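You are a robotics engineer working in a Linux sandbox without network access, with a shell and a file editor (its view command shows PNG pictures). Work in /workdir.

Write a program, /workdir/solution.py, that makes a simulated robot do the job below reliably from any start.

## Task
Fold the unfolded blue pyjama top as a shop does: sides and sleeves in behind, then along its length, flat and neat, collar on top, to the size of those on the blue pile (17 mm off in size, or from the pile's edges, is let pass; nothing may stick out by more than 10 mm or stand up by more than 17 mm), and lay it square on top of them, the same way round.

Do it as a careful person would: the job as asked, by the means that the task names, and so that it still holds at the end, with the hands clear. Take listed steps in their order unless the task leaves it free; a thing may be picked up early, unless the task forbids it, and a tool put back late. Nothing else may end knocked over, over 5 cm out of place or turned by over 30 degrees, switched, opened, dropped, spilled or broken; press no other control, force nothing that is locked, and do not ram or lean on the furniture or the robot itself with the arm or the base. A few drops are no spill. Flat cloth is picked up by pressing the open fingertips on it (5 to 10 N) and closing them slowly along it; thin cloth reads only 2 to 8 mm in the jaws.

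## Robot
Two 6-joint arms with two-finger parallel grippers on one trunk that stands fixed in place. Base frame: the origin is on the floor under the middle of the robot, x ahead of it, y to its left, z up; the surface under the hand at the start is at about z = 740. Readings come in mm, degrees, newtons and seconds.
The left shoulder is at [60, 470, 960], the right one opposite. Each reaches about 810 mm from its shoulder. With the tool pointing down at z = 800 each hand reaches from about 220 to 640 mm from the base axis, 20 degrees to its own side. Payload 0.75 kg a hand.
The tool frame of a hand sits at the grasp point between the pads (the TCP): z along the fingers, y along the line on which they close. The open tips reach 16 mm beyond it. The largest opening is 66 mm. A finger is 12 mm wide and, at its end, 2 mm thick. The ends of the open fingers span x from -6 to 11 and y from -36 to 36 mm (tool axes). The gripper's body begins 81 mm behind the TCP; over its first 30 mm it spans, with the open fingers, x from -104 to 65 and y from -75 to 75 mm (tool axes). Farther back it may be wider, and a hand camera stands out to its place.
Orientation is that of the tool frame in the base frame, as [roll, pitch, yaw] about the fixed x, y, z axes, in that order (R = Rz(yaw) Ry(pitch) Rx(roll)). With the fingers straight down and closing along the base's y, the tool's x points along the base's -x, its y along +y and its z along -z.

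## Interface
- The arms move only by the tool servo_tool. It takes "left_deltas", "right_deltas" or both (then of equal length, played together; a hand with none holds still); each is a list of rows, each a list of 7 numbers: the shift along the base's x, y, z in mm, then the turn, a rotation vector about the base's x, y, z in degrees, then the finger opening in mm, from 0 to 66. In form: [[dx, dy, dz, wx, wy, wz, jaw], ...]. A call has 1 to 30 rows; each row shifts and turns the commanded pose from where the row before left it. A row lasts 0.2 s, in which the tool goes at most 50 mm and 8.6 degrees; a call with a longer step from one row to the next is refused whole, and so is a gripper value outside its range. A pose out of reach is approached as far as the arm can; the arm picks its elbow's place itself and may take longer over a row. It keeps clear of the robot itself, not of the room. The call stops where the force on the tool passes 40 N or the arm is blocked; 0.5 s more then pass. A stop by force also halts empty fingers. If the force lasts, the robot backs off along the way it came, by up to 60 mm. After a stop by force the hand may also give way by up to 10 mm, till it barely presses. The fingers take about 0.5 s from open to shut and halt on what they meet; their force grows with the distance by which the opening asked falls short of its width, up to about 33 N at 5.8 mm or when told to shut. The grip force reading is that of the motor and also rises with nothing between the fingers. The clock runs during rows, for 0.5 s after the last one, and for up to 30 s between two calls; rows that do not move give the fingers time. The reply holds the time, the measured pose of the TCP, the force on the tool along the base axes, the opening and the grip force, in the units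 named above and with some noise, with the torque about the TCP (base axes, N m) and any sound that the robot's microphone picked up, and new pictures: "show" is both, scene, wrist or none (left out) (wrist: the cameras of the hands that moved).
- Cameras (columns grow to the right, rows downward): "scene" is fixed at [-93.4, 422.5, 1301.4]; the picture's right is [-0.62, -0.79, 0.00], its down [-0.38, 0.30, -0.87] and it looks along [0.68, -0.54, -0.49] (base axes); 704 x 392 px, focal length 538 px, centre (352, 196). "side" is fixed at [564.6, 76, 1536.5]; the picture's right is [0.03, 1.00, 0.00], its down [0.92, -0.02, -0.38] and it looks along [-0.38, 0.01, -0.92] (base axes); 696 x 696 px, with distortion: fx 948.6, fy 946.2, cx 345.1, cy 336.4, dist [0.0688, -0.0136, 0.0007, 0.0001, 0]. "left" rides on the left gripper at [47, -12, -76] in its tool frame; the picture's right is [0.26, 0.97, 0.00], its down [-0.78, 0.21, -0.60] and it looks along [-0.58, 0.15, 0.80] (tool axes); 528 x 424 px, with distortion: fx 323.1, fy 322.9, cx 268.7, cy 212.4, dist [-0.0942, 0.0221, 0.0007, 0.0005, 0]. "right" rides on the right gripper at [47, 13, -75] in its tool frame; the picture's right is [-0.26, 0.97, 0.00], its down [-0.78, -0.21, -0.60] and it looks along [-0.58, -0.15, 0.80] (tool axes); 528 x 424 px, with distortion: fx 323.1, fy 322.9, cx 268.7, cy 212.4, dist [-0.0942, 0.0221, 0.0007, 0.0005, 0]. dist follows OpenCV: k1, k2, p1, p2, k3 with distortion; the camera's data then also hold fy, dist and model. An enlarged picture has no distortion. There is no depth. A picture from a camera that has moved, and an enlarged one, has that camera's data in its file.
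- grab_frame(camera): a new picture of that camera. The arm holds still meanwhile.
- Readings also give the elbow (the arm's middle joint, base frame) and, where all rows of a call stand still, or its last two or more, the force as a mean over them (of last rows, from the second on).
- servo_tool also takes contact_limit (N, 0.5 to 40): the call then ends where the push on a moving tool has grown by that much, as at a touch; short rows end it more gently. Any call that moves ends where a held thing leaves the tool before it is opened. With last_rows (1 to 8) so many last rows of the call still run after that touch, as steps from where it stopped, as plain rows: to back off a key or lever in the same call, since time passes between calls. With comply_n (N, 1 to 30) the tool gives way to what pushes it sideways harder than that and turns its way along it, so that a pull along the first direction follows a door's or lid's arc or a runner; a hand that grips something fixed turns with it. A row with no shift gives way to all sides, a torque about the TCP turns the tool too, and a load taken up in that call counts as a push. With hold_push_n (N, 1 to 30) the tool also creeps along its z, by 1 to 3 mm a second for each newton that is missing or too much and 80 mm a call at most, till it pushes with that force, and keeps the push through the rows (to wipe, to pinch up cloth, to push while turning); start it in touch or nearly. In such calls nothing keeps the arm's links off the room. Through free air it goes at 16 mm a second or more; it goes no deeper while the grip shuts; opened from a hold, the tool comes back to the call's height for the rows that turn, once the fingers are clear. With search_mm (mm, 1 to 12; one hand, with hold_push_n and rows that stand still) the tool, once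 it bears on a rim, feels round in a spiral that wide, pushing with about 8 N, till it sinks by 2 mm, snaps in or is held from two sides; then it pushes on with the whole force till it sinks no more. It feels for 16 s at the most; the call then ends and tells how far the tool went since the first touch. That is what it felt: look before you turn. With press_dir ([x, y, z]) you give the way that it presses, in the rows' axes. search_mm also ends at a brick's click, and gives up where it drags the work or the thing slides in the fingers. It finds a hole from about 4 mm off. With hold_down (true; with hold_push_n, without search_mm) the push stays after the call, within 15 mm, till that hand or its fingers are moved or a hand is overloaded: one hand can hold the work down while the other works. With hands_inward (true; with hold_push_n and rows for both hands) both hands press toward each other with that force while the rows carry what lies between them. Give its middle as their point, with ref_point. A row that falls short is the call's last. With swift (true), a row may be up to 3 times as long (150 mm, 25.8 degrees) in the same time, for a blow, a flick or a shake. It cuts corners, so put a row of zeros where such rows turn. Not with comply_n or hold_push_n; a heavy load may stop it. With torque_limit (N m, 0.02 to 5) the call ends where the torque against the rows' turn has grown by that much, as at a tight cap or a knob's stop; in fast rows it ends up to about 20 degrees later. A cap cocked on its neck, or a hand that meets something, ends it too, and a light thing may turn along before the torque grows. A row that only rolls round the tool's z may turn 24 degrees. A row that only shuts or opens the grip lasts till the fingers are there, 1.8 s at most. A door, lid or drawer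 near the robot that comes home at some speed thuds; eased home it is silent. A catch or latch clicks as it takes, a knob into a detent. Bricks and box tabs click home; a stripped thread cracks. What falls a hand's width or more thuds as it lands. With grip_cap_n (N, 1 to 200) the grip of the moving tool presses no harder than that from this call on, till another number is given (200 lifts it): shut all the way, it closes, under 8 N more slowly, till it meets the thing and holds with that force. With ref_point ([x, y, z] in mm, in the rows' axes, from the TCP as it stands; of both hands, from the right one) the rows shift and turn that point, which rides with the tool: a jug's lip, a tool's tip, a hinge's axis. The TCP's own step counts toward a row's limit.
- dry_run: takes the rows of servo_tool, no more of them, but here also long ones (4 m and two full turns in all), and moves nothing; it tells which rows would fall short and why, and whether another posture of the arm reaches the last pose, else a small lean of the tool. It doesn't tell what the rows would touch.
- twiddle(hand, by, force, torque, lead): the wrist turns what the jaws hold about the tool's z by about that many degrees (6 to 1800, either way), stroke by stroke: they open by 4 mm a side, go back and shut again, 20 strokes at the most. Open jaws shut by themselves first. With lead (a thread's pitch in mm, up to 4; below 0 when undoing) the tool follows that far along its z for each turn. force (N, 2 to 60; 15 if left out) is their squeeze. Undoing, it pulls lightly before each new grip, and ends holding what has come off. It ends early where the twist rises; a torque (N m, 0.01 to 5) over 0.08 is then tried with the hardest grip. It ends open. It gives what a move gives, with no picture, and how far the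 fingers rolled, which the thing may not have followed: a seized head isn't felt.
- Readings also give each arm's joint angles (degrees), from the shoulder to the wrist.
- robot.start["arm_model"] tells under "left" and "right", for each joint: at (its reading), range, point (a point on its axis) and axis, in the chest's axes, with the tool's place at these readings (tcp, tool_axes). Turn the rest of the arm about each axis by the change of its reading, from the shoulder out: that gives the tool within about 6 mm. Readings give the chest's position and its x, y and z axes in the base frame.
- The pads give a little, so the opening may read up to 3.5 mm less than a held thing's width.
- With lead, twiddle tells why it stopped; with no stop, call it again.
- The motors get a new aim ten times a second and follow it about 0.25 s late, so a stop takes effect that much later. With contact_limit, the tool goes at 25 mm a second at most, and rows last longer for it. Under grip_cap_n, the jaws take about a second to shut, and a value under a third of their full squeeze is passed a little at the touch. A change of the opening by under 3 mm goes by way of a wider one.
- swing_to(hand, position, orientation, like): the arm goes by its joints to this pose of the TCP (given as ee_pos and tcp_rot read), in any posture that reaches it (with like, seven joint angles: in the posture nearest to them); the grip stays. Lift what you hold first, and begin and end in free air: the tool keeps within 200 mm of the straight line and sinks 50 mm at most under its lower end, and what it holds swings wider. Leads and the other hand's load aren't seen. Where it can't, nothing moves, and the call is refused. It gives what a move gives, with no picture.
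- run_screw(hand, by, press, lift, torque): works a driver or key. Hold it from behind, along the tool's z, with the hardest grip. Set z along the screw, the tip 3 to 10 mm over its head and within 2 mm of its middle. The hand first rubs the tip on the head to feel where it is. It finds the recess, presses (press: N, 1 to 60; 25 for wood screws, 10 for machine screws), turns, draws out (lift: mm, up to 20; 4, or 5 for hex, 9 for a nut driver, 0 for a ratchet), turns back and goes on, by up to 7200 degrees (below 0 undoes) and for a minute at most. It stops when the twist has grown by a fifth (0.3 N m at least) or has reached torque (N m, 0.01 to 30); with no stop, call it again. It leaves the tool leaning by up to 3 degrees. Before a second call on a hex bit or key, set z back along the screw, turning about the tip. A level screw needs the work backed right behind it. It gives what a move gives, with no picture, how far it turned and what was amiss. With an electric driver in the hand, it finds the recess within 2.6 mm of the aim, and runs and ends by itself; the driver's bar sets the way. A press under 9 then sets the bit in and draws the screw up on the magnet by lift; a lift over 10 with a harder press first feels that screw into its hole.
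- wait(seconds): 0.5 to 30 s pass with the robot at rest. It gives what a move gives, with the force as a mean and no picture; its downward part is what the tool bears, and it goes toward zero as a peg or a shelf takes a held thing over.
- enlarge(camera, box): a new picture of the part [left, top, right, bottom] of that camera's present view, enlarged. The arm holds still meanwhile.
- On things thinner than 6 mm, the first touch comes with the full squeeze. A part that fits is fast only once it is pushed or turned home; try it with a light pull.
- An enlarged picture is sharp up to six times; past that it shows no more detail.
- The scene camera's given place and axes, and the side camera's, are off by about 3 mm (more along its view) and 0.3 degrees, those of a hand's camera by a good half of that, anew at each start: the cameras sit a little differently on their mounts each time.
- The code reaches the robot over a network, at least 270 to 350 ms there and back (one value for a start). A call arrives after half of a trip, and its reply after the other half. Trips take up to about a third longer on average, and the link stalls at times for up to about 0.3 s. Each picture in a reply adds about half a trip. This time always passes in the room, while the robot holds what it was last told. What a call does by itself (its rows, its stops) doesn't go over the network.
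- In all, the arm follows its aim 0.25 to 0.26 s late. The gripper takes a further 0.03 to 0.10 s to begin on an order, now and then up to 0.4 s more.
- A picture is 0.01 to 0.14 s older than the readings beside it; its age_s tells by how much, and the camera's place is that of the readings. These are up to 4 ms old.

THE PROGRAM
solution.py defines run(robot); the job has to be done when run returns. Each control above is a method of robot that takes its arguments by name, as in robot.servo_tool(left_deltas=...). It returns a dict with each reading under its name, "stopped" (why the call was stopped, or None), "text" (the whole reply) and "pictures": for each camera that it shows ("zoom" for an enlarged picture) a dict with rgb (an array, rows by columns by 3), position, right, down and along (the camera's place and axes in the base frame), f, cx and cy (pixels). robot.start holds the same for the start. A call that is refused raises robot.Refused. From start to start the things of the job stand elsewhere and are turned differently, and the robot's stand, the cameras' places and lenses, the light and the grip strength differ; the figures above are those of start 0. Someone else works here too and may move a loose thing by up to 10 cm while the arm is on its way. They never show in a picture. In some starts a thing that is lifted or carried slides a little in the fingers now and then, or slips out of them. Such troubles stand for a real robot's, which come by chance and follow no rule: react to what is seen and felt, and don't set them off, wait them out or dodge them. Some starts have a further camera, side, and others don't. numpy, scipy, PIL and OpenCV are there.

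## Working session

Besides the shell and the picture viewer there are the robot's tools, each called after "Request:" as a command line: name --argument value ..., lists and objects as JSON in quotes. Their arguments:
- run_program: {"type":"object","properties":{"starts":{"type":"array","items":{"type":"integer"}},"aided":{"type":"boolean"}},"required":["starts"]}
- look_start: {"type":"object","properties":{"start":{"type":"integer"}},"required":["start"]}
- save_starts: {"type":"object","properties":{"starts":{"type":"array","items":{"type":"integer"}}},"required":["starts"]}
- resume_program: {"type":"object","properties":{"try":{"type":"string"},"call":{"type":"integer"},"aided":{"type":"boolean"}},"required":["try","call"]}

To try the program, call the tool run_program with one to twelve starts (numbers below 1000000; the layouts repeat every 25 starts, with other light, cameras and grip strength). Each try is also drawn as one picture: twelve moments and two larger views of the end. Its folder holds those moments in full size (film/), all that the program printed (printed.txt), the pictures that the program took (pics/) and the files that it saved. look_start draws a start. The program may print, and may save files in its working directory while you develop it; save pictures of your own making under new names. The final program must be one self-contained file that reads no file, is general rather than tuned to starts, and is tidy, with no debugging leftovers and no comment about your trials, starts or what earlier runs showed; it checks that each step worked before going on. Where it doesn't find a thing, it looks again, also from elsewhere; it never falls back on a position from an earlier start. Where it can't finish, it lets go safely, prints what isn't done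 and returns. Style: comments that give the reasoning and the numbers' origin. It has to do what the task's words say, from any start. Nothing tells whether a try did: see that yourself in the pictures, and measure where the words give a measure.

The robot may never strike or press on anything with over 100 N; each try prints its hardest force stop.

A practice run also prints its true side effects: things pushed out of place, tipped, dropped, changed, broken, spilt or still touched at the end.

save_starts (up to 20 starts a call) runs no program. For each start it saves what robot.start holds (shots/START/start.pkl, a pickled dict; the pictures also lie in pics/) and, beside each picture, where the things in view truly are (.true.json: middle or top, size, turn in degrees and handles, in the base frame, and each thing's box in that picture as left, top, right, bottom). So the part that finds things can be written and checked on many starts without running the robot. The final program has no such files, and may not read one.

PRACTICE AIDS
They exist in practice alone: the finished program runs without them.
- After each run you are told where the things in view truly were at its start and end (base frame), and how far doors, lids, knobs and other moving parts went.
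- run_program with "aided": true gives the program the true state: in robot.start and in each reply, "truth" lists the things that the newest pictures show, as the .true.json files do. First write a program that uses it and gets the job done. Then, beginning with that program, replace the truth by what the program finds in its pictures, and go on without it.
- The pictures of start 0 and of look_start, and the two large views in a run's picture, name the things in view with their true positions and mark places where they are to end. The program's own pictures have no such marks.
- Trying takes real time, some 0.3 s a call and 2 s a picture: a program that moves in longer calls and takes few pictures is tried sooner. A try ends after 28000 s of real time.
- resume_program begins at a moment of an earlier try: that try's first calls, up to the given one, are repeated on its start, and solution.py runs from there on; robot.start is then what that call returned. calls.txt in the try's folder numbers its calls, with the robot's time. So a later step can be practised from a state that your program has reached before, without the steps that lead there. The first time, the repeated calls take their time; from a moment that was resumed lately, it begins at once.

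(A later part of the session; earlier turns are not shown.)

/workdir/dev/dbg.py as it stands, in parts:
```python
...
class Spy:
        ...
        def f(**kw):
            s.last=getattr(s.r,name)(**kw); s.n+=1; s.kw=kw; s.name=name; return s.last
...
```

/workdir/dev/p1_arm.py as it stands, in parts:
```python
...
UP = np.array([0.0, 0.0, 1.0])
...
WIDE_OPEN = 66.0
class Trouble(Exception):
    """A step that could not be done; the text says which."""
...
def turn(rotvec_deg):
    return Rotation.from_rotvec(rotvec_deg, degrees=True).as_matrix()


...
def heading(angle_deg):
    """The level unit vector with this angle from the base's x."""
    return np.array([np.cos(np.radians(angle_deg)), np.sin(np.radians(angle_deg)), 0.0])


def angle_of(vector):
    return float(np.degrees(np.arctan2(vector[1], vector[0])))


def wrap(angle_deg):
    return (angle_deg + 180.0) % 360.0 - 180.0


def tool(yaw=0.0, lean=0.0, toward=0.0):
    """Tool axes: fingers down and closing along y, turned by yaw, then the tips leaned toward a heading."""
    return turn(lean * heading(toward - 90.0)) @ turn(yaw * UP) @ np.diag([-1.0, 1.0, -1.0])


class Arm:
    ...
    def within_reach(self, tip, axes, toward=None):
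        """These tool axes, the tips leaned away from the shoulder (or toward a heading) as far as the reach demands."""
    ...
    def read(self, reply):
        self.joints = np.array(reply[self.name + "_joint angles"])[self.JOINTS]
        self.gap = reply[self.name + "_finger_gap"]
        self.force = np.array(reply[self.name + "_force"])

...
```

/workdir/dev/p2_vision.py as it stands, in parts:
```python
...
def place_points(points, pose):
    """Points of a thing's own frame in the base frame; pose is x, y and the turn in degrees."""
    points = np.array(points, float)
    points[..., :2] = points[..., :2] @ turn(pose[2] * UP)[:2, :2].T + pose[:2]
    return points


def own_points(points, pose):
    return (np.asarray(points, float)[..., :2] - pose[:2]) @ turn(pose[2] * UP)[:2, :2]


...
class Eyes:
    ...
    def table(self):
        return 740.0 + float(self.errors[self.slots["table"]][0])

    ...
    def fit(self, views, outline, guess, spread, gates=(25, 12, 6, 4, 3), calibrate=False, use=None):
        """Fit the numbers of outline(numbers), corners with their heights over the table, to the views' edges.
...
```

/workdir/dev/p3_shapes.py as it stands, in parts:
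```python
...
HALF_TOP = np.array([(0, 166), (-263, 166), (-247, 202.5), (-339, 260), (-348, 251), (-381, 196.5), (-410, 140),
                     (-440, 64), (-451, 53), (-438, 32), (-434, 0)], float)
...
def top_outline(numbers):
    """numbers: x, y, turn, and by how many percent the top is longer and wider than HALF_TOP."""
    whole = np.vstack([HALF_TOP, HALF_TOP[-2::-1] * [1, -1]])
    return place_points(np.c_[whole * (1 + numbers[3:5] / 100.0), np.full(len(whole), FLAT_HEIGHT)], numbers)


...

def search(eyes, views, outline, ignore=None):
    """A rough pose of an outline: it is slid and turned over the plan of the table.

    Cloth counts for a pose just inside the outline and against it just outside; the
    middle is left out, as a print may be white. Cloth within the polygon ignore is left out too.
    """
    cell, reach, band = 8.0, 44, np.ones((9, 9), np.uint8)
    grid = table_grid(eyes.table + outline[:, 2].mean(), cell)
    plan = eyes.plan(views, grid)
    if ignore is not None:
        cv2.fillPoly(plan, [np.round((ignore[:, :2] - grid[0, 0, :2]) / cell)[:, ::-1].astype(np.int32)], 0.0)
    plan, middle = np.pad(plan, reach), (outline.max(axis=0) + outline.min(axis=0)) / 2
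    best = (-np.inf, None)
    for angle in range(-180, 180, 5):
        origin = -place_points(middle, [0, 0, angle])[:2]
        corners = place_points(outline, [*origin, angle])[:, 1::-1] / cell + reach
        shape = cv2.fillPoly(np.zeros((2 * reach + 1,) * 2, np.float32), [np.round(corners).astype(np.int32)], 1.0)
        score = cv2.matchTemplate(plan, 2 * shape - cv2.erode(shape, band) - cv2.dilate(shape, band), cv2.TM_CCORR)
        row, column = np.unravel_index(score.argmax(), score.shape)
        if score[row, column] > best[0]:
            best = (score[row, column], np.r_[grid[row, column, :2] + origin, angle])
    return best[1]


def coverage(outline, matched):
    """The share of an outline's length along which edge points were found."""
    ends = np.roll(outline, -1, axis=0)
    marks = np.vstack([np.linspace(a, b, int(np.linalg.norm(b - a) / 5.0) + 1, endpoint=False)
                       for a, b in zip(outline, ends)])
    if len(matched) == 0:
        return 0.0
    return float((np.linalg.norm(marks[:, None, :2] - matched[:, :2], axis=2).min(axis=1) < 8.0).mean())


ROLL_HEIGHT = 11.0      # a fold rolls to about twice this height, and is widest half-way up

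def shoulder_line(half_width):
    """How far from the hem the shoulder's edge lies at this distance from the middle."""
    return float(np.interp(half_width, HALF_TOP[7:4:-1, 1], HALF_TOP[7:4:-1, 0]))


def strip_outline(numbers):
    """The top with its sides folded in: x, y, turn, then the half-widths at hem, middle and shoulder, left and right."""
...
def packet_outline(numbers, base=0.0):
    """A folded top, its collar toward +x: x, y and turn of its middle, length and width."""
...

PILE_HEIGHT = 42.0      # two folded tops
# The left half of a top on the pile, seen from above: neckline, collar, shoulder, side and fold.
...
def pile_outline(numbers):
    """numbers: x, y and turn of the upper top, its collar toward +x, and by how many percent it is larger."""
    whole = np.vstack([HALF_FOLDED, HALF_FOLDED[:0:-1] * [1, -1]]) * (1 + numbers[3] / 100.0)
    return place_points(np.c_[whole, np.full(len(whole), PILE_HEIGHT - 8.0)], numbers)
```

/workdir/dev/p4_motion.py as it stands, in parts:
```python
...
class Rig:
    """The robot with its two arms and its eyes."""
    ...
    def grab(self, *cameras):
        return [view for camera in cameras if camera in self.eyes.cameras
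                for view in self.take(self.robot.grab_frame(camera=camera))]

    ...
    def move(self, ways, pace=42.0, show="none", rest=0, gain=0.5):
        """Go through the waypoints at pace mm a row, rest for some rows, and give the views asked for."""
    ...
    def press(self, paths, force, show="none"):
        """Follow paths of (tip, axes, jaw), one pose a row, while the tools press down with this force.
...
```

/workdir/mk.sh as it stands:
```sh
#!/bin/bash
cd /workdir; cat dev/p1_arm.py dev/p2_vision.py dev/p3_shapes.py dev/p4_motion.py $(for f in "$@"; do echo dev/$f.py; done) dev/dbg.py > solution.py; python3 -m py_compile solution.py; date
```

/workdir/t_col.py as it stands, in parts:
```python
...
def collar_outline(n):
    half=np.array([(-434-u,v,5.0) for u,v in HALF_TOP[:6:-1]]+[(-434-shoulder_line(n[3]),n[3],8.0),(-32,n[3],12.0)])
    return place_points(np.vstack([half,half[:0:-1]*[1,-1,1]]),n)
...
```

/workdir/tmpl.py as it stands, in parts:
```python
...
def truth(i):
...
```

View /workdir/pics/a.png

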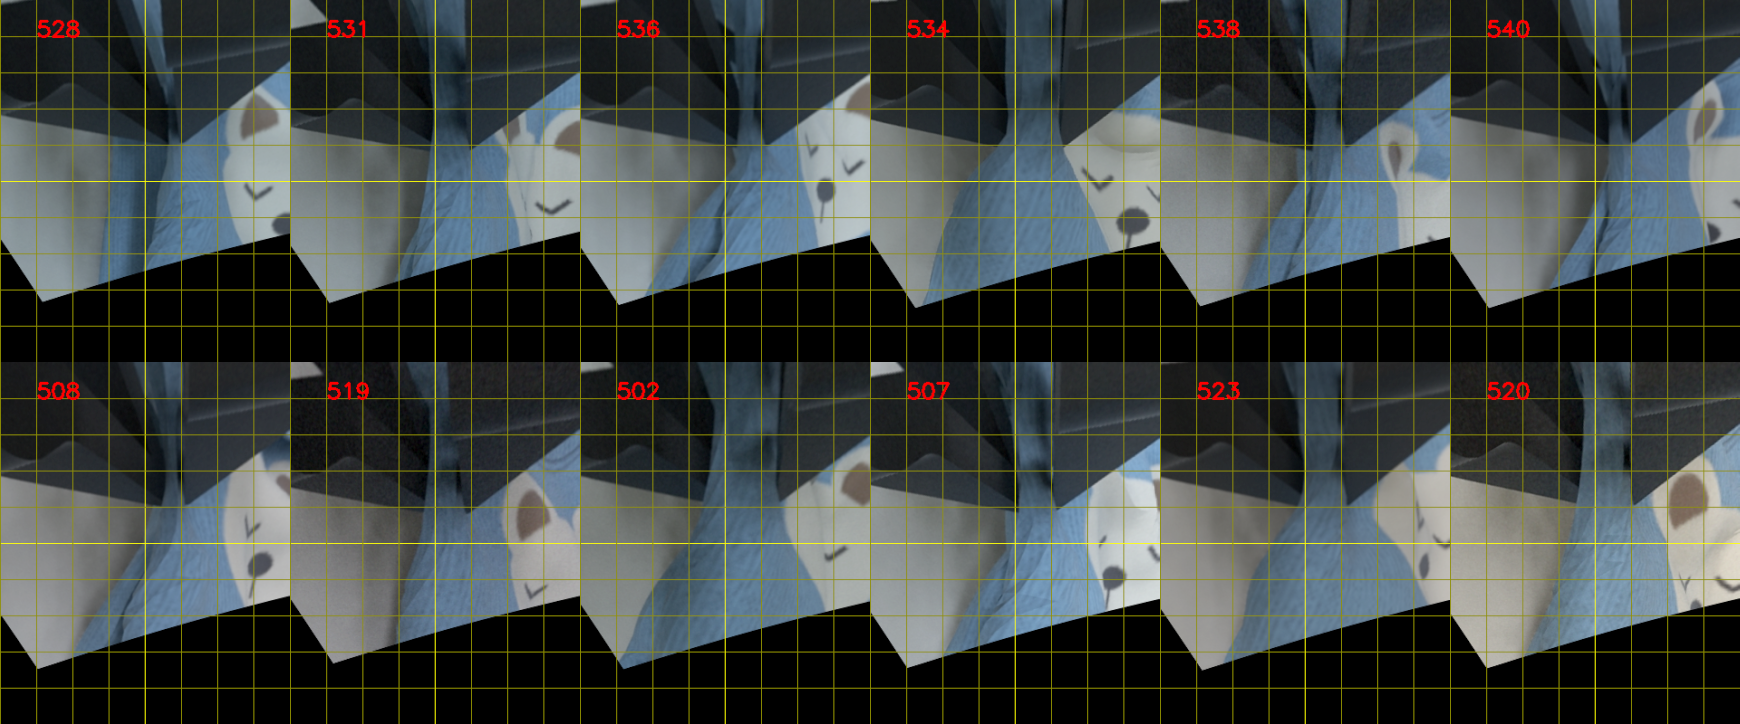

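```bash
cd /workdir && cp -r dev dev_020 && python3 - <<'E'
import re
p='dev/p3_shapes.py'; s=open(p).read()
s=s.replace('''def search(eyes, views, outline, ignore=None):
    """A rough pose of an outline: it is slid and turned over the plan of the table.
''','''def search(eyes, views, outline, ignore=None, turns=range(-180, 180, 5)):
    """A rough pose of an outline: it is slid and turned over the plan of the table.
''').replace("for angle in range(-180, 180, 5):","for angle in turns:")
a=s.index('def coverage'); b=s.index('ROLL_HEIGHT = ')
s=s[:a]+'''def marks_along(outline):
    """Points every 5 mm or so along an anticlockwise outline, and the outward direction at each."""
    marks, normals = [], []
    for start, end in zip(outline, np.roll(outline, -1, axis=0)):
        count, normal = int(np.linalg.norm(end - start) / 5.0) + 1, np.cross(end - start, UP)
        marks.append(np.linspace(start, end, count, endpoint=False))
        normals.append(np.tile(normal / np.linalg.norm(normal), (count, 1)))
    return np.vstack(marks), np.vstack(normals)


def coverage(outline, matched):
    """The share of an outline's length along which edge points were found."""
    if len(matched) == 0:
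        return 0.0
    marks = marks_along(outline)[0]
    return float((np.linalg.norm(marks[:, None, :2] - matched[:, :2], axis=2).min(axis=1) < 8.0).mean())


def misplaced(eyes, views, outline):
    """The share of the probes in view, 12 mm inside and outside an outline, that show table for cloth or cloth for table.

    It is next to nothing for a flat thing in its place, and a sixth or more once that has moved by 20 mm.
    """
    marks, normals = marks_along(outline + eyes.table * UP)
    votes = eyes.plan(views, np.stack([marks - 12.0 * normals, marks + 12.0 * normals])) * [[1], [-1]]
    return float((votes < -0.5).sum() / max(20, (np.abs(votes) > 0.5).sum()))


'''+s[b:]
s=s.replace('''PILE_HEIGHT = 42.0''','''def collar_outline(numbers):
    """The collar's end of a folded top, which lies on the table: x, y and turn of the neckline's middle, half-width."""
    neck, side = HALF_TOP[-1, 0], numbers[3]
    half = np.array([(neck - u, v, 5.0) for u, v in HALF_TOP[:6:-1]]
                    + [(neck - shoulder_line(side), side, 8.0), (-32, side, 12.0)])
    return place_points(np.vstack([half, half[:0:-1] * [1, -1, 1]]), numbers)


PILE_HEIGHT = 42.0''')
open(p,'w').write(s)
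E
cat > dev/p5_task.py <<'E'


# ---------------------------------------------------------------- hands on cloth

class Pinch:
    """A grip on an edge: the inner finger holds the cloth down at a spot while the outer one scoops the edge up."""

    def __init__(self, spot, outward, axes, width, more_lean=0.0):
        self.spot, self.outward, self.axes, self.width, self.more_lean = spot, outward, axes, width, more_lean

    def at(self, shut=0.0, height=0.0):
        """The hand's (tip, axes, jaw), this share of the way shut, with the lower fingertip this high over the spot."""
        axes = turn(shut * self.more_lean * np.cross(UP, self.outward)) @ self.axes
        jaw, across = self.width * (1 - shut), axes[:, 1] * np.sign(axes[:, 1] @ self.outward)
        return self.spot + (jaw / 2 + 1) * across * [1, 1, -1] + height * UP, axes, jaw


def hover(rig, pinches, heights):
    """Come over the spots by stages, each of which takes out more of the arms' error; gives the hands' views."""
    mark("hover")   #dev
    for height in heights:
        views = rig.move({arm: [pinch.at(0, height)] for arm, pinch in pinches.items()},
                         show="wrist" if height == heights[-1] else "none", rest=1, gain=0.8)
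    return views


def close_on(rig, pinches, force, steps):
    """Press the open fingertips down and shut them slowly, the hands moving so that the inner finger stays put."""
    mark("down")   #dev
    rig.move({arm: [pinch.at(0, 6)] for arm, pinch in pinches.items()}, pace=15, rest=1, gain=0)
    mark("press")   #dev
    # The push must be complete before the fingers shut, as the tool then sinks no farther: that takes 2 s.
    misses = {arm: (arm.pose()[0] - pinch.at()[0]) * [0.8, 0.8, 0] for arm, pinch in pinches.items()}
    rig.press({arm: [(pinch.at()[0] + misses[arm], pinch.axes, pinch.width)] + [pinch.at()] * 10
               for arm, pinch in pinches.items()}, force)
    mark("close")   #dev
    rig.press({arm: [pinch.at(shut) for shut in np.linspace(0, 1, steps + 1)] for arm, pinch in pinches.items()}, force)
    late = [arm for arm in pinches if arm.gap > 15]     # a gripper is slow to begin now and then
    if late:
        rig.press({arm: [pinches[arm].at(1)] * 5 for arm in late}, force)


def let_go(rig, pinches):
    """Undo a poor grip: the outer finger goes back the way it came, and the hands rise."""
    mark("letgo")   #dev
    rig.move({arm: [pinch.at(0.5, 10), pinch.at(0, 10)] for arm, pinch in pinches.items()}, pace=15, rest=1, gain=0)
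    rig.move({arm: [pinch.at(0, 55)] for arm, pinch in pinches.items()}, rest=1)


def grip(rig, pinches, force, gaps, steps=4):
    """Pinch from hovering. Gives the pinches whose jaws did not end within gaps; those hands have let go again."""
    try:
        close_on(rig, pinches, force, steps)
        failed = {arm: pinch for arm, pinch in pinches.items() if not gaps[0] <= arm.gap <= gaps[1]}
    except Stopped:
        failed = dict(pinches)
    if failed:
        let_go(rig, failed)
    return failed


def pick_up(rig, pinches, force, least_gap, what):
    """Pinch from hovering till every hand holds its edge. At the last try a thinner hold will do."""
    for least in (least_gap, least_gap, least_gap / 2):
        pinches = grip(rig, pinches, force, (least, 12.0))
        if not pinches:
            return
        hover(rig, pinches, (42,))
    raise Trouble(what + " could not be picked up")


def slide(rig, pose, goal, spot, outline=None, spread=2.0, lean=0.0):
    """Slide cloth over the table from one pose to another, under the shut fingertips of both hands.

    The fingertips press on the spot (u, v) of the cloth's own frame and on its mirror image, and part
    by a little so that the cloth between them stays smooth. With an outline, the hands look first and
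    leave the cloth alone if it is no longer there.
    """
    pose = np.array(pose[:3])
    shift = np.r_[goal[:2] - pose[:2], wrap(goal[2] - pose[2])]

    def tip(arm, share, height=0.0):
        return place_points([spot[0], arm.side * (spot[1] + spread * share), rig.eyes.table + height], pose + shift * share)

    axes = {}
    for arm in rig.arms:
        toward = -arm.side * 90 if lean else None
        axes[arm] = arm.within_reach(tip(arm, 1), arm.within_reach(tip(arm, 0), tool(0, lean, -arm.side * 90), toward), toward)
    mark("reach")   #dev
    views = rig.move({arm: [(tip(arm, 0, 70), axes[arm], 0.0)] for arm in rig.arms}, rest=1, gain=0.8,
                     show="none" if outline is None else "both")
    if outline is not None: say("  misplaced", misplaced(rig.eyes, views, outline))   #dev
    if outline is not None and misplaced(rig.eyes, views, outline) > 0.15:
        return
    rig.move({arm: [(tip(arm, 0, 10), axes[arm], 0.0)] for arm in rig.arms}, pace=30, rest=1)
    count = int(max(np.linalg.norm(tip(arm, 1) - tip(arm, 0)) for arm in rig.arms) / 14) + 2
    mark("slide")   #dev
    # Six rows at rest let the push grow; 4 N is enough to take both layers along.
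    rig.press({arm: [(tip(arm, share), axes[arm], 0.0) for share in np.r_[np.zeros(6), np.linspace(0, 1, count + 1)]]
               for arm in rig.arms}, 4.0)
    rig.move({arm: [(arm.aim[0] + 60 * UP, axes[arm], 0.0)] for arm in rig.arms}, rest=1)


# ---------------------------------------------------------------- looking round

def lookout(arm, x=330.0, y=190.0, z=1020.0):
    """A pose from which the hand's camera sees the middle of the table, with the hand well clear of it."""
    return np.array([x, arm.side * y, z]), tool(-arm.side * 35, 10, -arm.side * 90), WIDE_OPEN


def survey(rig, *place):
    return rig.move({arm: [lookout(arm, *place)] for arm in rig.arms}, show="both", rest=1) + rig.grab("side")


def calibrate(rig):
    """Find the top, and with it the errors of arms and cameras: all views must show it in the same place."""
    mark("calibrate")   #dev
    eyes, views = rig.eyes, rig.eyes.views(rig.robot.start)
    unknown = eyes.errors.copy(), eyes.certainty.copy()
    for aside in (-25.0, -110.0, 60.0):
        # Poses that differ in height and turn tell the joints' errors apart.
        for x, y, z, yaw, lean in ((270, 140, 1150, 15, 0), (330, 160, 860, 50, 0), (430, 160, 900, 20, -15)):
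            views += rig.move({arm: [(np.array([x, arm.side * y + aside, z]), tool(-arm.side * yaw, lean), WIDE_OPEN)]
                               for arm in rig.arms}, show="wrist", rest=1)
        guess = search(eyes, views, top_outline(np.zeros(5)))
        top, _, matched = eyes.fit(views, top_outline, [*guess, 0, 0], [50, 50, 10, 0.4, 0.4],
                                   gates=(60, 60, 45, 30, 20, 12, 8, 5, 4, 3, 3), calibrate=True)
        outline = top_outline(top)
        say("top", top, coverage(outline, matched), max(misplaced(eyes, [view], outline) for view in views), eyes.table, rig.left.offset, rig.right.offset)   #dev
        if coverage(outline, matched) > 0.7 and max(misplaced(eyes, [view], outline) for view in views) < 0.12:
            for arm in rig.arms:
                arm.aim = arm.pose()
            return top
        eyes.errors, eyes.certainty = unknown[0].copy(), unknown[1].copy()
        views = rig.grab("scene", "side")
    raise Trouble("no unfolded blue top was found")


def locate(rig, outline, guess, spread, ignore, what, views=None):
    """Fit an outline near a guess. Where it isn't there, search the table for it, then look again from higher up."""
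    for place in ((), (270.0, 150.0, 1140.0)):
        views = views or survey(rig, *place)
        for searching in (False, True):
            start = np.array(guess, float)
            if searching:
                start[:3] = search(rig.eyes, views, outline(np.r_[0, 0, 0, start[3:]]), ignore, start[2] + np.arange(-45, 46, 5))
            numbers, _, matched = rig.eyes.fit(views, outline, start, spread, gates=(40, 28, 18, 12, 8, 5, 4))
            say(what.split()[-1] + "?", numbers, round(coverage(outline(numbers), matched), 2), round(misplaced(rig.eyes, views, outline(numbers)), 2))   #dev
            if coverage(outline(numbers), matched) > 0.55 and misplaced(rig.eyes, views, outline(numbers)) < 0.15:
                return numbers, views
        views = None
    raise Trouble(what + " is not to be seen lying flat")


def look_down_on(rig, arm, pose):
    """From 380 mm up, leaned so that the camera looks straight down past the fingers."""
    yaw = np.clip(pose[2], -40.0, 40.0)
    return rig.move({arm: [(place_points([-10, -20 * arm.side, 1120], [*pose[:2], yaw]), tool(yaw, -17, yaw), WIDE_OPEN)]},
                    show="wrist", rest=1)


def find_pile(rig, ignore, guess=None):
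    """The pile's pose. It is sought at the guess, then at either side of the table; ignore is the loose top's outline."""
    places = [] if guess is None else [guess]
    places += [np.array([x, side * y, 0.0]) for side in (1, -1) for x, y in ((350.0, 400.0), (420.0, 300.0))]
    closer_looks = 2
    while places:
        place = places.pop(0)
        arm = rig.left if place[1] > 0 else rig.right
        views = look_down_on(rig, arm, place)
        rough, fits = search(rig.eyes, views, pile_outline(np.zeros(4)), ignore), []
        for about in (0, 180):      # only the collar's outline tells which way round it lies
            pile, _, matched = rig.eyes.fit(views, pile_outline, [*(rough + [0, 0, about]), 0], [20, 20, 8, 3],
                                            gates=(25, 15, 10, 6, 4, 3, 2.5))
            pile[2] = wrap(pile[2])
            fits.append((coverage(pile_outline(pile), matched), pile))
        (other, _), (share, pile) = sorted(fits, key=lambda fit: fit[0])
        say("pile", pile, [f[0] for f in fits])   #dev
        if getattr(SPY.r, "fake", 0): return fake_pile(pile)   #dev
        if share > 0.72 and share - other > 0.04:
            return pile
        if share > 0.35 and closer_looks:
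            places.insert(0, pile)
            closer_looks -= 1
    raise Trouble("the blue pile was not found")


# ---------------------------------------------------------------- laying the top out

HEM_X = 706.0
HEM_PULL = 30.0


def working_place(top, pile):
    """Where the top is folded: straight ahead, with its sleeve 40 mm clear of the pile."""
    side, slope = np.sign(pile[1]), np.radians(pile[2])
    pile_edge = abs(pile[1]) - 95 / np.cos(slope) + side * np.tan(slope) * (HEM_X + SLEEVE_TIP[0] - pile[0])
    aside = min(np.clip(side * place_points([-175, 0], top)[1], -50, -25), pile_edge - SLEEVE_TIP[1] - 43)
    return np.array([HEM_X, side * aside, 0.0, *top[3:]])


def find_top(rig, guess, pile):
    mark("survey0")   #dev
    return locate(rig, top_outline, guess, [15, 15, 4, 0.01, 0.01], pile_outline(pile), "the unfolded top")


def square_up(rig, top, pile):
    """Bring the flat top to its working place. Gives its pose there.

    Cloth that is pushed rucks up ahead of the finger. So the top is only turned and shifted sideways
    by its middle; the last move is a pull from near the hem, which draws it smooth.
    """
    goal, hem_end = working_place(top, pile), None
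    for _ in range(6):
        SPY.goal = goal   #dev
        off, askew = top[:2] - goal[:2], wrap(top[2])
        aside = place_points([-175, 0], top)[1] - goal[1]
        if hem_end is not None and abs(off[0]) < 9 and abs(aside) < 15 and abs(askew) < 4:
            say("squared", top, goal)   #dev
            return top
        if abs(askew) > 4 or abs(aside) > 15 or not -90 < off[0] < -12:
            aim = np.r_[0.0, 0.0, askew - np.clip(askew, -25, 25), top[3:]]
            middle = np.clip(place_points([-175, 0], top)[0], HEM_X - 175 - 60, HEM_X - 175 - HEM_PULL)
            aim[:2] = np.array([middle, goal[1]]) - place_points([-175, 0], aim)
            SPY.goal = aim   #dev
            slide(rig, top, aim, (-175, 115), top_outline(top))
            hem_end = None
        else:
            aim = goal
            hem_end = top
            if views:
                lower_sides = np.isin(np.arange(21), (0, 19, 20))
                hem_end = rig.eyes.fit(views, top_outline, top, [10, 10, 3, 0.01, 0.01], use=lower_sides)[0]
            say("  hem end", hem_end - top)   #dev
            slide(rig, hem_end, aim, (-80, 138), top_outline(top))
        top, views = find_top(rig, aim, pile)
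    raise Trouble("the top could not be laid straight")


# ---------------------------------------------------------------- folding the sides in

SLEEVE_TIP = (-337.0, 260.0)
SLEEVE_BITE = 26.0
FOLD_V = 90.0
FOLD_DU = -25.0


def sleeve_pinch(rig, arm, top, tip):
    return Pinch(place_points([tip[0], arm.side * (tip[1] - SLEEVE_BITE), rig.eyes.table], top),
                 heading(top[2] + arm.side * 90), tool(top[2]), SLEEVE_BITE + 14)


def take_sleeves(rig, top):
    """Pinch both cuffs; the hand that waits then holds the top in place. False if the top has gone from under them."""
    views = hover(rig, {arm: sleeve_pinch(rig, arm, top, SLEEVE_TIP) for arm in rig.arms}, (90, 40))
    if misplaced(rig.eyes, views, top_outline(top)) > 0.1:
        return False
    pinches, sides = {}, np.arange(21)
    for arm in rig.arms:    # seen from so near, the sleeve's place is free of what is left of the arm's errors
        sleeve = sides < 6 if arm.side > 0 else (sides >= 14) & (sides < 20)
        near = rig.eyes.fit([view for view in views if view.arm is arm], top_outline, top, [4, 4, 1, 0.01, 0.01],
                            gates=(15, 10, 6, 4), use=sleeve)[0]
        pinches[arm] = sleeve_pinch(rig, arm, near, SLEEVE_TIP)
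    pick_up(rig, pinches, 6.0, 1.95, "a sleeve")
    return True


def fold_side(rig, arm, top, tip):
    """Take the cuff over the fold line on a flat arc, so that it never lifts the body, and lay it down."""
    radius = tip[1] - SLEEVE_BITE - 2 - FOLD_V

    def on_arc(share):
        angle = np.pi * share
        along = np.interp(share, [0, 0.2, 0.5, 0.8, 1], [0, 1.5, 5, 5, FOLD_DU]) * (tip[1] - FOLD_V) / (SLEEVE_TIP[1] - FOLD_V)
        height = 8 + 10 * share + 0.6 * radius * np.sin(angle) * (1 - 0.3 * abs(np.cos(angle)))
        point = [tip[0] + along, arm.side * (FOLD_V + radius * np.cos(angle)), rig.eyes.table + height]
        return place_points(point, top), tool(top[2]), 0.0

    mark("over")   #dev
    try:
        rig.move({arm: [on_arc(share) for share in np.arange(1, 9) / 10]}, pace=40)
        rig.move({arm: [on_arc(0.9), on_arc(1.0)]}, pace=20, rest=1)
    except Stopped:
        pass    # the next look shows where the sleeve has fallen
    (point, axes), onward = arm.aim, heading(top[2] - arm.side * 90)
    mark("open")   #dev
    rig.move({arm: [(point + 12 * onward, axes, 30.0)]}, pace=6, rest=1, gain=0)
    rig.move({arm: [(point + 14 * onward + 45 * UP, axes, 30.0), lookout(arm, y=220, z=900)]}, pace=40)


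def outermost(rig, views, top, side):
    """Where the cloth about the sleeve reaches farthest out from the top's middle on this side: (u, v)."""
    us, vs = np.meshgrid(np.arange(-420.0, -220.0, 4.0), np.arange(60.0, 284.0, 4.0), indexing="ij")
    plan = rig.eyes.plan(views, place_points(np.dstack([us, side * vs, np.full_like(us, rig.eyes.table + 6)]), top))
    reach = 58.0 + 4.0 * ((plan > 0.5) & (np.cumsum(plan < -0.5, axis=1) == 0)).sum(axis=1)
    return float(us[reach > reach.max() - 6, 0].mean()), float(reach.max())


def find_strip(rig, guess, pile, views=None):
    strip = locate(rig, strip_outline, [*guess[:3]] + [92] * 6, [10, 10, 3] + [15] * 6, pile_outline(pile),
                   "the top with its sides folded", views)[0]
    say("strip", strip)   #dev
    return strip


def fold_sides(rig, top, pile):
    """Fold both sides with their sleeves onto the back. Gives the strip that is left."""
    for _ in range(3):
        top = square_up(rig, top, pile)
        if take_sleeves(rig, top):
            break
        rig.move({arm: [(arm.aim[0] + 60 * UP, arm.aim[1], WIDE_OPEN)] for arm in rig.arms})
        top = find_top(rig, top, pile)[0]
    else:
        raise Trouble("the top did not stay where it was laid")
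    tips = {arm: SLEEVE_TIP for arm in sorted(rig.arms, key=lambda arm: arm.side * pile[1])}
    for again in (True, True, False):
        for arm, tip in tips.items():
            fold_side(rig, arm, top, tip)
        mark("survey1")   #dev
        views = survey(rig)
        tips = {arm: outermost(rig, views, top, arm.side) for arm in rig.arms}
        say("outermost", list(tips.values()))   #dev
        tips = {arm: tip for arm, tip in tips.items() if tip[1] > FOLD_V + 45}
        if not tips:
            return find_strip(rig, top, pile, views)
        if again:
            pinches = {arm: sleeve_pinch(rig, arm, top, tip) for arm, tip in tips.items()}
            hover(rig, pinches, (90, 40))
            pick_up(rig, pinches, 6.0, 1.95, "a sleeve")
    raise Trouble("a side would not stay folded in")


# ---------------------------------------------------------------- folding along the length

SHOULDER_BITE = 25.0
SHOULDER_PITCH = 6.0
OVERLAP = 8.0
LAY_Z = 38.0
LAY_TWIST = -25.0
SWEEP = (42.0, 0.0, 35.0)
LAY_SHIFT = -9.0
COLLAR_SHIFT = -6.0
STROKE = 0
STRAIGHTEN = 1


def shoulder_axes(arm, yaw, pitch, twist):
    """Jaws that close along the strip. The wrists lean apart, or the two hands would meet."""
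    return turn(pitch * heading(yaw - 90)) @ tool(yaw + arm.side * (90 - twist), 17, yaw - arm.side * 90)


def take_shoulders(rig, strip, pile):
    """Pinch both shoulders. Gives the strip's pose and where on it each hand holds."""
    home = strip.copy()
    for _ in range(3):
        holds = {arm: np.array([shoulder_line(half) + SHOULDER_BITE, arm.side * (half - 15), rig.eyes.table])
                 for arm, half in zip(rig.arms, strip[[5, 8]])}
        pinches = {arm: Pinch(place_points(hold, strip), heading(strip[2] + 180),
                              turn(-arm.side * 15 * UP) @ shoulder_axes(arm, strip[2], SHOULDER_PITCH, 0), SHOULDER_BITE + 16)
                   for arm, hold in holds.items()}
        if misplaced(rig.eyes, hover(rig, pinches, (100, 45)), strip_outline(strip)) < 0.12:
            pick_up(rig, pinches, 7.0, 2.0, "a shoulder")
            return strip, holds
        rig.move({arm: [pinch.at(0, 110)] for arm, pinch in pinches.items()})
        strip = find_strip(rig, strip, pile)
        if np.linalg.norm(strip[:2] - home[:2]) > 15 or abs(strip[2] - home[2]) > 5:
            slide(rig, strip, home, (-200, 62), lean=17)
            strip = find_strip(rig, home, pile)
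    raise Trouble("the top did not stay where it was laid")


def fold_lengthwise(rig, strip, pile):
    """Lift the shoulders, draw the hem within reach, and lay the upper half over the lower. Gives the hem's pose."""
    strip, holds = take_shoulders(rig, strip, pile)
    arms, (start, middle, _) = rig.arms, np.mean(list(holds.values()), axis=0)
    span = holds[rig.left][1] - middle

    def at(arm, pose, along, height, pitch, twist, across=0.0, jaw=0.0):
        tip = place_points([along, arm.side * span + across, rig.eyes.table + height], pose)
        return tip, arm.within_reach(tip, shoulder_axes(arm, pose[2], pitch, twist), pose[2] - arm.side * 90), jaw

    mark("raise")   #dev
    views = rig.move({arm: [(place_points(holds[arm], strip) + 35 * UP, arm.aim[1], 0.0),
                            at(arm, strip, start - 43, 120, 12, 25, middle), at(arm, strip, start - 95, 150, 12, 25, middle)]
                      for arm in arms}, pace=35, show="both", rest=1) + rig.grab("side")
    guess = [*place_points([-171, 0.3 * (strip[3] - strip[6])], strip), strip[2], *(strip[3:5] + strip[6:8]) / 2]
    hem, _, matched = rig.eyes.fit(views, lower_outline, guess, [6, 8, 2.0, 3, 3], gates=(25, 20, 12, 8, 5, 4),
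                                   use=np.arange(6) != 2)
    say("hem", hem, np.array(guess), len(matched))   #dev
    end = -(451 + start) + OVERLAP
    lay = np.r_[place_points([0, LAY_SHIFT * np.sign(pile[1])], hem), hem[2]]
    mark("flip")   #dev
    rig.move({arm: [at(arm, lay, -217, 212, 8, 8), at(arm, lay, -80, 175, 4, -8),
                    at(arm, lay, end - 3, LAY_Z + 20, 0, LAY_TWIST)] for arm in arms}, pace=150, gain=0.7)
    mark("lay")   #dev
    rig.move({arm: [at(arm, lay, end, LAY_Z, 0, LAY_TWIST)] for arm in arms}, pace=15, rest=1, gain=0)
    mark("open2")   #dev
    out = 15 * np.sin(np.radians(-LAY_TWIST))
    rig.move({arm: [at(arm, lay, end + 14, LAY_Z, 3, LAY_TWIST, arm.side * out, 30.0)] for arm in arms}, pace=6, rest=1, gain=0)
    mark("sweep")   #dev
    rig.move({arm: [at(arm, lay, end + 14 + SWEEP[0] * share, SWEEP[2], 3 + 10 * share, LAY_TWIST, arm.side * (out - SWEEP[1] * share), 30.0)
                    for share in (0.2, 1.0)] for arm in arms}, pace=10, gain=0)
    mark("up2")   #dev
    rig.move({arm: [(arm.aim[0] + 70 * UP, arm.aim[1], 30.0), lookout(arm, 420, 130, 940)] for arm in arms}, pace=30)
    return hem


def find_packet(rig, guess, pile):
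    packet, views = locate(rig, packet_outline, [*guess[:3], 228, 185], [25, 10, 4, 20, 15], pile_outline(pile), "the folded top")
    say("packet", packet)   #dev
    return packet, views


def stroke(rig, hem, shift):
    """Brush the upper half forward along both sides."""
    def at(arm, along, height):
        tip = place_points([along, arm.side * 64 + shift, rig.eyes.table + height], hem)
        return tip, arm.within_reach(tip, tool(hem[2] + arm.side * 90, 17, hem[2] - arm.side * 90), hem[2] - arm.side * 90), 0.0
    mark("stroke")   #dev
    rig.move({arm: [at(arm, -110, 75)] for arm in rig.arms}, rest=1, gain=0.8)
    rig.move({arm: [at(arm, -100, STROKE), at(arm, -5, STROKE), at(arm, 35, STROKE - 10), at(arm, 35, 80)] for arm in rig.arms}, pace=18, gain=0)


def straighten(rig, hem, pile):
    """Set the collar over the middle of the hem, by sliding the shoulders where they lie on the table beyond it."""
    side = np.sign(pile[1])
    mark("survey2a")   #dev
    packet, views = find_packet(rig, [*place_points([-80, 0], hem), hem[2]], pile)
    if STROKE:
        stroke(rig, hem, COLLAR_SHIFT * side)
        mark("survey2b")   #dev
        packet, views = find_packet(rig, packet, pile)
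    collar = rig.eyes.fit(views, collar_outline, [*place_points([packet[3] / 2 - 17, 0], packet), packet[2], 90],
                          [15, 15, 6, 5], gates=(25, 15, 10, 7, 5, 4), use=np.arange(11) != 5)[0]
    beyond, aside = own_points(collar, hem) - [0, COLLAR_SHIFT * side]
    say("collar", np.array([beyond, aside, collar[2] - hem[2], collar[3]]))   #dev
    if not STRAIGHTEN or abs(aside) > 35:
        return packet
    goal = np.r_[place_points([beyond + 4, COLLAR_SHIFT * side], hem), collar[2] - np.degrees(aside / 220)]
    slide(rig, collar, goal, (-10, 68), spread=4.0, lean=17)
    mark("survey2")   #dev
    packet, views = find_packet(rig, packet, pile)
    collar = rig.eyes.fit(views, collar_outline, [*place_points([packet[3] / 2 - 17, 0], packet), packet[2], 90],   #dev
                          [15, 15, 6, 5], gates=(25, 15, 10, 7, 5, 4), use=np.arange(11) != 5)[0]   #dev
    say("collar2", np.array([*(own_points(collar, hem) - [0, COLLAR_SHIFT * side]), collar[2] - hem[2], collar[3]]))   #dev
    return packet


# ---------------------------------------------------------------- onto the pile

CARRY_BITE = 41.0
CARRY_U = 6.0
CARRY_BACK = 11.0
CARRY_LEAN = (16.0, 16.0, 22.0)
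CARRY_WAY = [(-80, 125), (-20, 145), (30, 125), (53, 97)]
END_V = 68.0
END_Z = 56.0
END_LEAN = 38.0
PATS = [(-16, 68, 0, 30), (-16, 68, 0, 66), (-90, 45, 90, 50), (-90, -45, 90, 50)]


def carry_pose(rig, arm, pose, across, height, along=0.0, lean=CARRY_LEAN[2]):
    """The carrying hand over a top with this pose; across counts toward the side that it holds."""
    return (place_points([CARRY_U + along, arm.side * across, rig.eyes.table + height], pose),
            tool(pose[2], lean, pose[2] - arm.side * 90), 0.0)


def take_packet(rig, arm, packet, bite):
    """Pinch the folded top's side through both halves and lift that side. False if that failed, and the hand is free."""
    pose = np.r_[place_points([115 - packet[3] / 2, 0], packet), packet[2]]    # measured from the fold
    across = packet[4] / 2 - bite
    spot, axes, _ = carry_pose(rig, arm, pose, across, 0, lean=CARRY_LEAN[0])
    pinch = {arm: Pinch(spot, heading(pose[2] + arm.side * 90), axes,
                        min((bite + 16) / np.cos(np.radians(CARRY_LEAN[0])), WIDE_OPEN), CARRY_LEAN[1])}
    views = hover(rig, pinch, (110, 55))
    say("  misplaced", misplaced(rig.eyes, views, packet_outline(packet)))   #dev
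    if misplaced(rig.eyes, views, packet_outline(packet)) > 0.3 or grip(rig, pinch, 8.0, (5.0, 18.0), steps=6):
        return False
    mark("hang")   #dev
    lift = [carry_pose(rig, arm, pose, across - 4, 30, lean=30), carry_pose(rig, arm, pose, across - 26, 80)]
    try:
        views = rig.move({arm: lift}, pace=30, rest=1, show="wrist")
        us, vs = np.meshgrid(np.arange(8.0, 19.0, 2.0), np.arange(0.0, 15.0, 2.0))
        below = place_points(np.dstack([CARRY_U + us, arm.side * (across + vs), np.full_like(us, rig.eyes.table + 8)]), pose)
        say("  left below", (rig.eyes.plan(views, below) > 0.5).mean(), (rig.eyes.plan(views, below) < -0.5).mean())   #dev
        if arm.gap > 3.8 and (rig.eyes.plan(views, below) > 0.5).mean() < 0.5:
            return True
    except Stopped:
        pass
    put_down(rig, arm, carry_pose(rig, arm, pose, across + 8, 22, lean=32))
    return False


def put_down(rig, arm, pose):
    """Lower the held side to this pose, open so that only the outer finger moves, and lift the hand off."""
    rig.move({arm: [pose]}, pace=25, rest=1, gain=0)
    tip, axes = arm.aim
    outward = heading(angle_of(-pose[1][:, 2]))
    mark("open3")   #dev
    rig.move({arm: [(tip + 20 * outward, axes, 50.0)]}, pace=10, rest=2, gain=0)
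    rig.move({arm: [(tip + 32 * outward + 70 * UP, axes, 50.0)]}, pace=25)


def lay_on_pile(rig, arm, pile):
    """Draw the held top up over the pile's side and lay it down. False if it had to be left on the table."""
    back = 1 - CARRY_BACK
    beside = carry_pose(rig, arm, pile, -165, 75, back)
    beside[0][0] = max(beside[0][0], 305)
    mark("bring")   #dev
    views = rig.move({arm: [beside]}, pace=40, gain=0.8, show="wrist")
    say("  pile misplaced", misplaced(rig.eyes, views, pile_outline(pile)))   #dev
    room = (650 - abs(pile[1]) - END_V) / arm.HAND
    lean = float(np.clip(np.degrees(np.arcsin(min(room, 1.0))), 20, END_LEAN))
    way = [carry_pose(rig, arm, pile, *point, back + CARRY_BACK * share, CARRY_LEAN[2] + (lean - CARRY_LEAN[2]) * share)
           for point, share in zip(CARRY_WAY + [(END_V, END_Z)], (0, 0, 0.3, 0.7, 1))]
    mark("lay3")   #dev
    rig.move({arm: way[:1]}, pace=40, gain=0.8)
    rig.move({arm: way[1:-1]}, pace=25, gain=0)
    put_down(rig, arm, way[-1])
    return True


def pat_flat(rig, arm, pile):
    for u, v, yaw, jaw in PATS:
        mark(f"t_{PATS.index((u, v, yaw, jaw))}")   #dev
        u += CARRY_U if yaw == 0 else 0
        above, down = ((place_points([u, arm.side * v, rig.eyes.table + PILE_HEIGHT + height], pile),
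                        tool(pile[2] + arm.side * (90 - yaw)), jaw) for height in (62, 9))
        rig.move({arm: [above]}, rest=1)
        rig.move({arm: [down, down, above]}, pace=15, gain=0)


def stack(rig, packet, pile):
    """Take the folded top to the pile and lay it on top."""
    arm, other = (rig.left, rig.right) if pile[1] > 0 else (rig.right, rig.left)
    for attempt in range(4):
        rig.move({other: [lookout(other, 280, 300, 1000)]})
        mark("pile2")   #dev
        pile = find_pile(rig, packet_outline(packet), pile)
        if take_packet(rig, arm, packet, CARRY_BITE + 2 * attempt) and lay_on_pile(rig, arm, pile):
            break
        rig.move({arm: [(arm.aim[0] + 60 * UP, arm.aim[1], WIDE_OPEN)]})
        mark("survey3")   #dev
        packet = find_packet(rig, packet, pile)[0]
    else:
        raise Trouble("the folded top could not be picked up")
    mark("pile1")   #dev
    views = look_down_on(rig, arm, pile)   #dev
    pat_flat(rig, arm, pile)
    mark("pile3")   #dev
    views = look_down_on(rig, arm, pile)
    n, sd, m = rig.eyes.fit(views, lambda n: packet_outline(n, 42), np.r_[pile[:3], packet[3:]], [20, 20, 5, 15, 15], gates=(30, 20, 12, 8, 5))
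    say('placed', np.r_[own_points(n, pile), n[2] - pile[2], n[3:]], 'cov', coverage(packet_outline(n), m), misplaced(rig.eyes, views, packet_outline(n, 42)))   #dev
    side_view(rig, pile, 800, "s_pile", 1)   #dev


def do_job(rig):
    top = calibrate(rig)
    mark("pile0")   #dev
    pile = find_pile(rig, top_outline(top))
    strip = fold_sides(rig, top, pile)
    hem = fold_lengthwise(rig, strip, pile)
    stack(rig, straighten(rig, hem, pile), pile)
E
python3 - <<'E'
p='/workdir/dev/p5_task.py'; s=open(p).read()
s=s.replace("goal, hem_end = working_place(top, pile), None","goal, hem_end, views = working_place(top, pile), None, None")
open(p,'w').write(s)
E
cat > dev/var.py <<'E'

def mark(t): SPY.tag=t
def say(*a): SPY.say(*a)
def fake_pile(p):
    t=max([t for t in SPY.start['truth'] if t['name'].startswith('folded')],key=lambda t:t['centre'][2]); return np.array([*t['centre'][:2],t['yaw']+90,0.])
def side_view(rig,pose,z,tag,n):
    mark(tag)
    for yaw in (80,105)[:n]:
        rig.move({rig.right:[(np.r_[pose[:2],z]-max(300,pose[1]-90)*heading(yaw),tool(yaw,40,yaw),66.)]},show='wrist',rest=1)
U20=dict(CARRY_U=20,CARRY_BACK=19); U32=dict(CARRY_U=32,CARRY_BACK=26)
VAR={550:dict(),551:dict(U20,STROKE=30),552:dict(U32),553:dict(STROKE=26,FOLD_DU=-29),
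 555:dict(U20,FOLD_DU=-29),556:dict(U32,STROKE=34),558:dict(FOLD_DU=-29),561:dict(U20,STROKE=26),
 563:dict(U32,FOLD_DU=-29),566:dict(STROKE=30),569:dict(U20),573:dict(U32,STROKE=30,FOLD_DU=-29)}
def main(robot):
    globals().update(VAR.get(robot.num,{})); do_job(Rig(robot))
E
./mk.sh p5_task var; python3 - <<'E'
import sys; sys.path.insert(0,'/workdir')
from tmpl import truth
import numpy as np
for i in range(25):
    sh,pl,hem,u,_=truth(i); print(i,np.round(hem),round(np.degrees(np.arctan2(u[1],u[0])),1),pl[0]['centre'][:2],round(pl[0]['yaw']+90),end=' | ')
E
```

```text
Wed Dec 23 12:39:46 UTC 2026
0 [666.  74.] 6.2 [361.0, 475.0] 6 | 1 [662. -21.] 11.9 [328.0, 397.0] 23 | 2 [667.   1.] 7.0 [332.0, 406.0] -25 | 3 [ 698. -103.] -3.8 [356.0, 378.0] 8 | 4 [640.  -2.] 13.5 [335.0, 398.0] 13 | 5 [646.  16.] 6.3 [323.0, 401.0] 20 | 6 [662. -44.] 5.8 [356.0, 394.0] -6 | 7 [646.  22.] 11.7 [326.0, 400.0] 15 | 8 [660. -30.] 5.8 [386.0, 369.0] -7 | 9 [650.  14.] 6.8 [333.0, 405.0] 19 | 10 [638. -58.] -0.1 [343.0, 382.0] 1 | 11 [688. -50.] 3.5 [358.0, 376.0] -6 | 12 [640.  -3.] 4.8 [327.0, 446.0] -15 | 13 [660.   4.] 10.5 [342.0, 403.0] -5 | 14 [705. -96.] -3.4 [348.0, 359.0] 4 | 15 [658.  14.] 8.7 [330.0, 440.0] 7 | 16 [660.  56.] 9.5 [329.0, 463.0] -18 | 17 [652.  16.] 8.8 [336.0, 408.0] -4 | 18 [663. -18.] 0.8 [344.0, 369.0] 2 | 19 [670. -28.] 8.7 [394.0, 370.0] -5 | 20 [646.  24.] 6.0 [326.0, 378.0] -3 | 21 [646.  18.] 10.5 [326.0, 403.0] 9 | 22 [644. -28.] 3.1 [337.0, 385.0] 6 | 23 [675. -30.] 6.5 [355.0, 349.0] 3 | 24 [632.  27.] 16.3 [337.0, 388.0] -3 | 
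```

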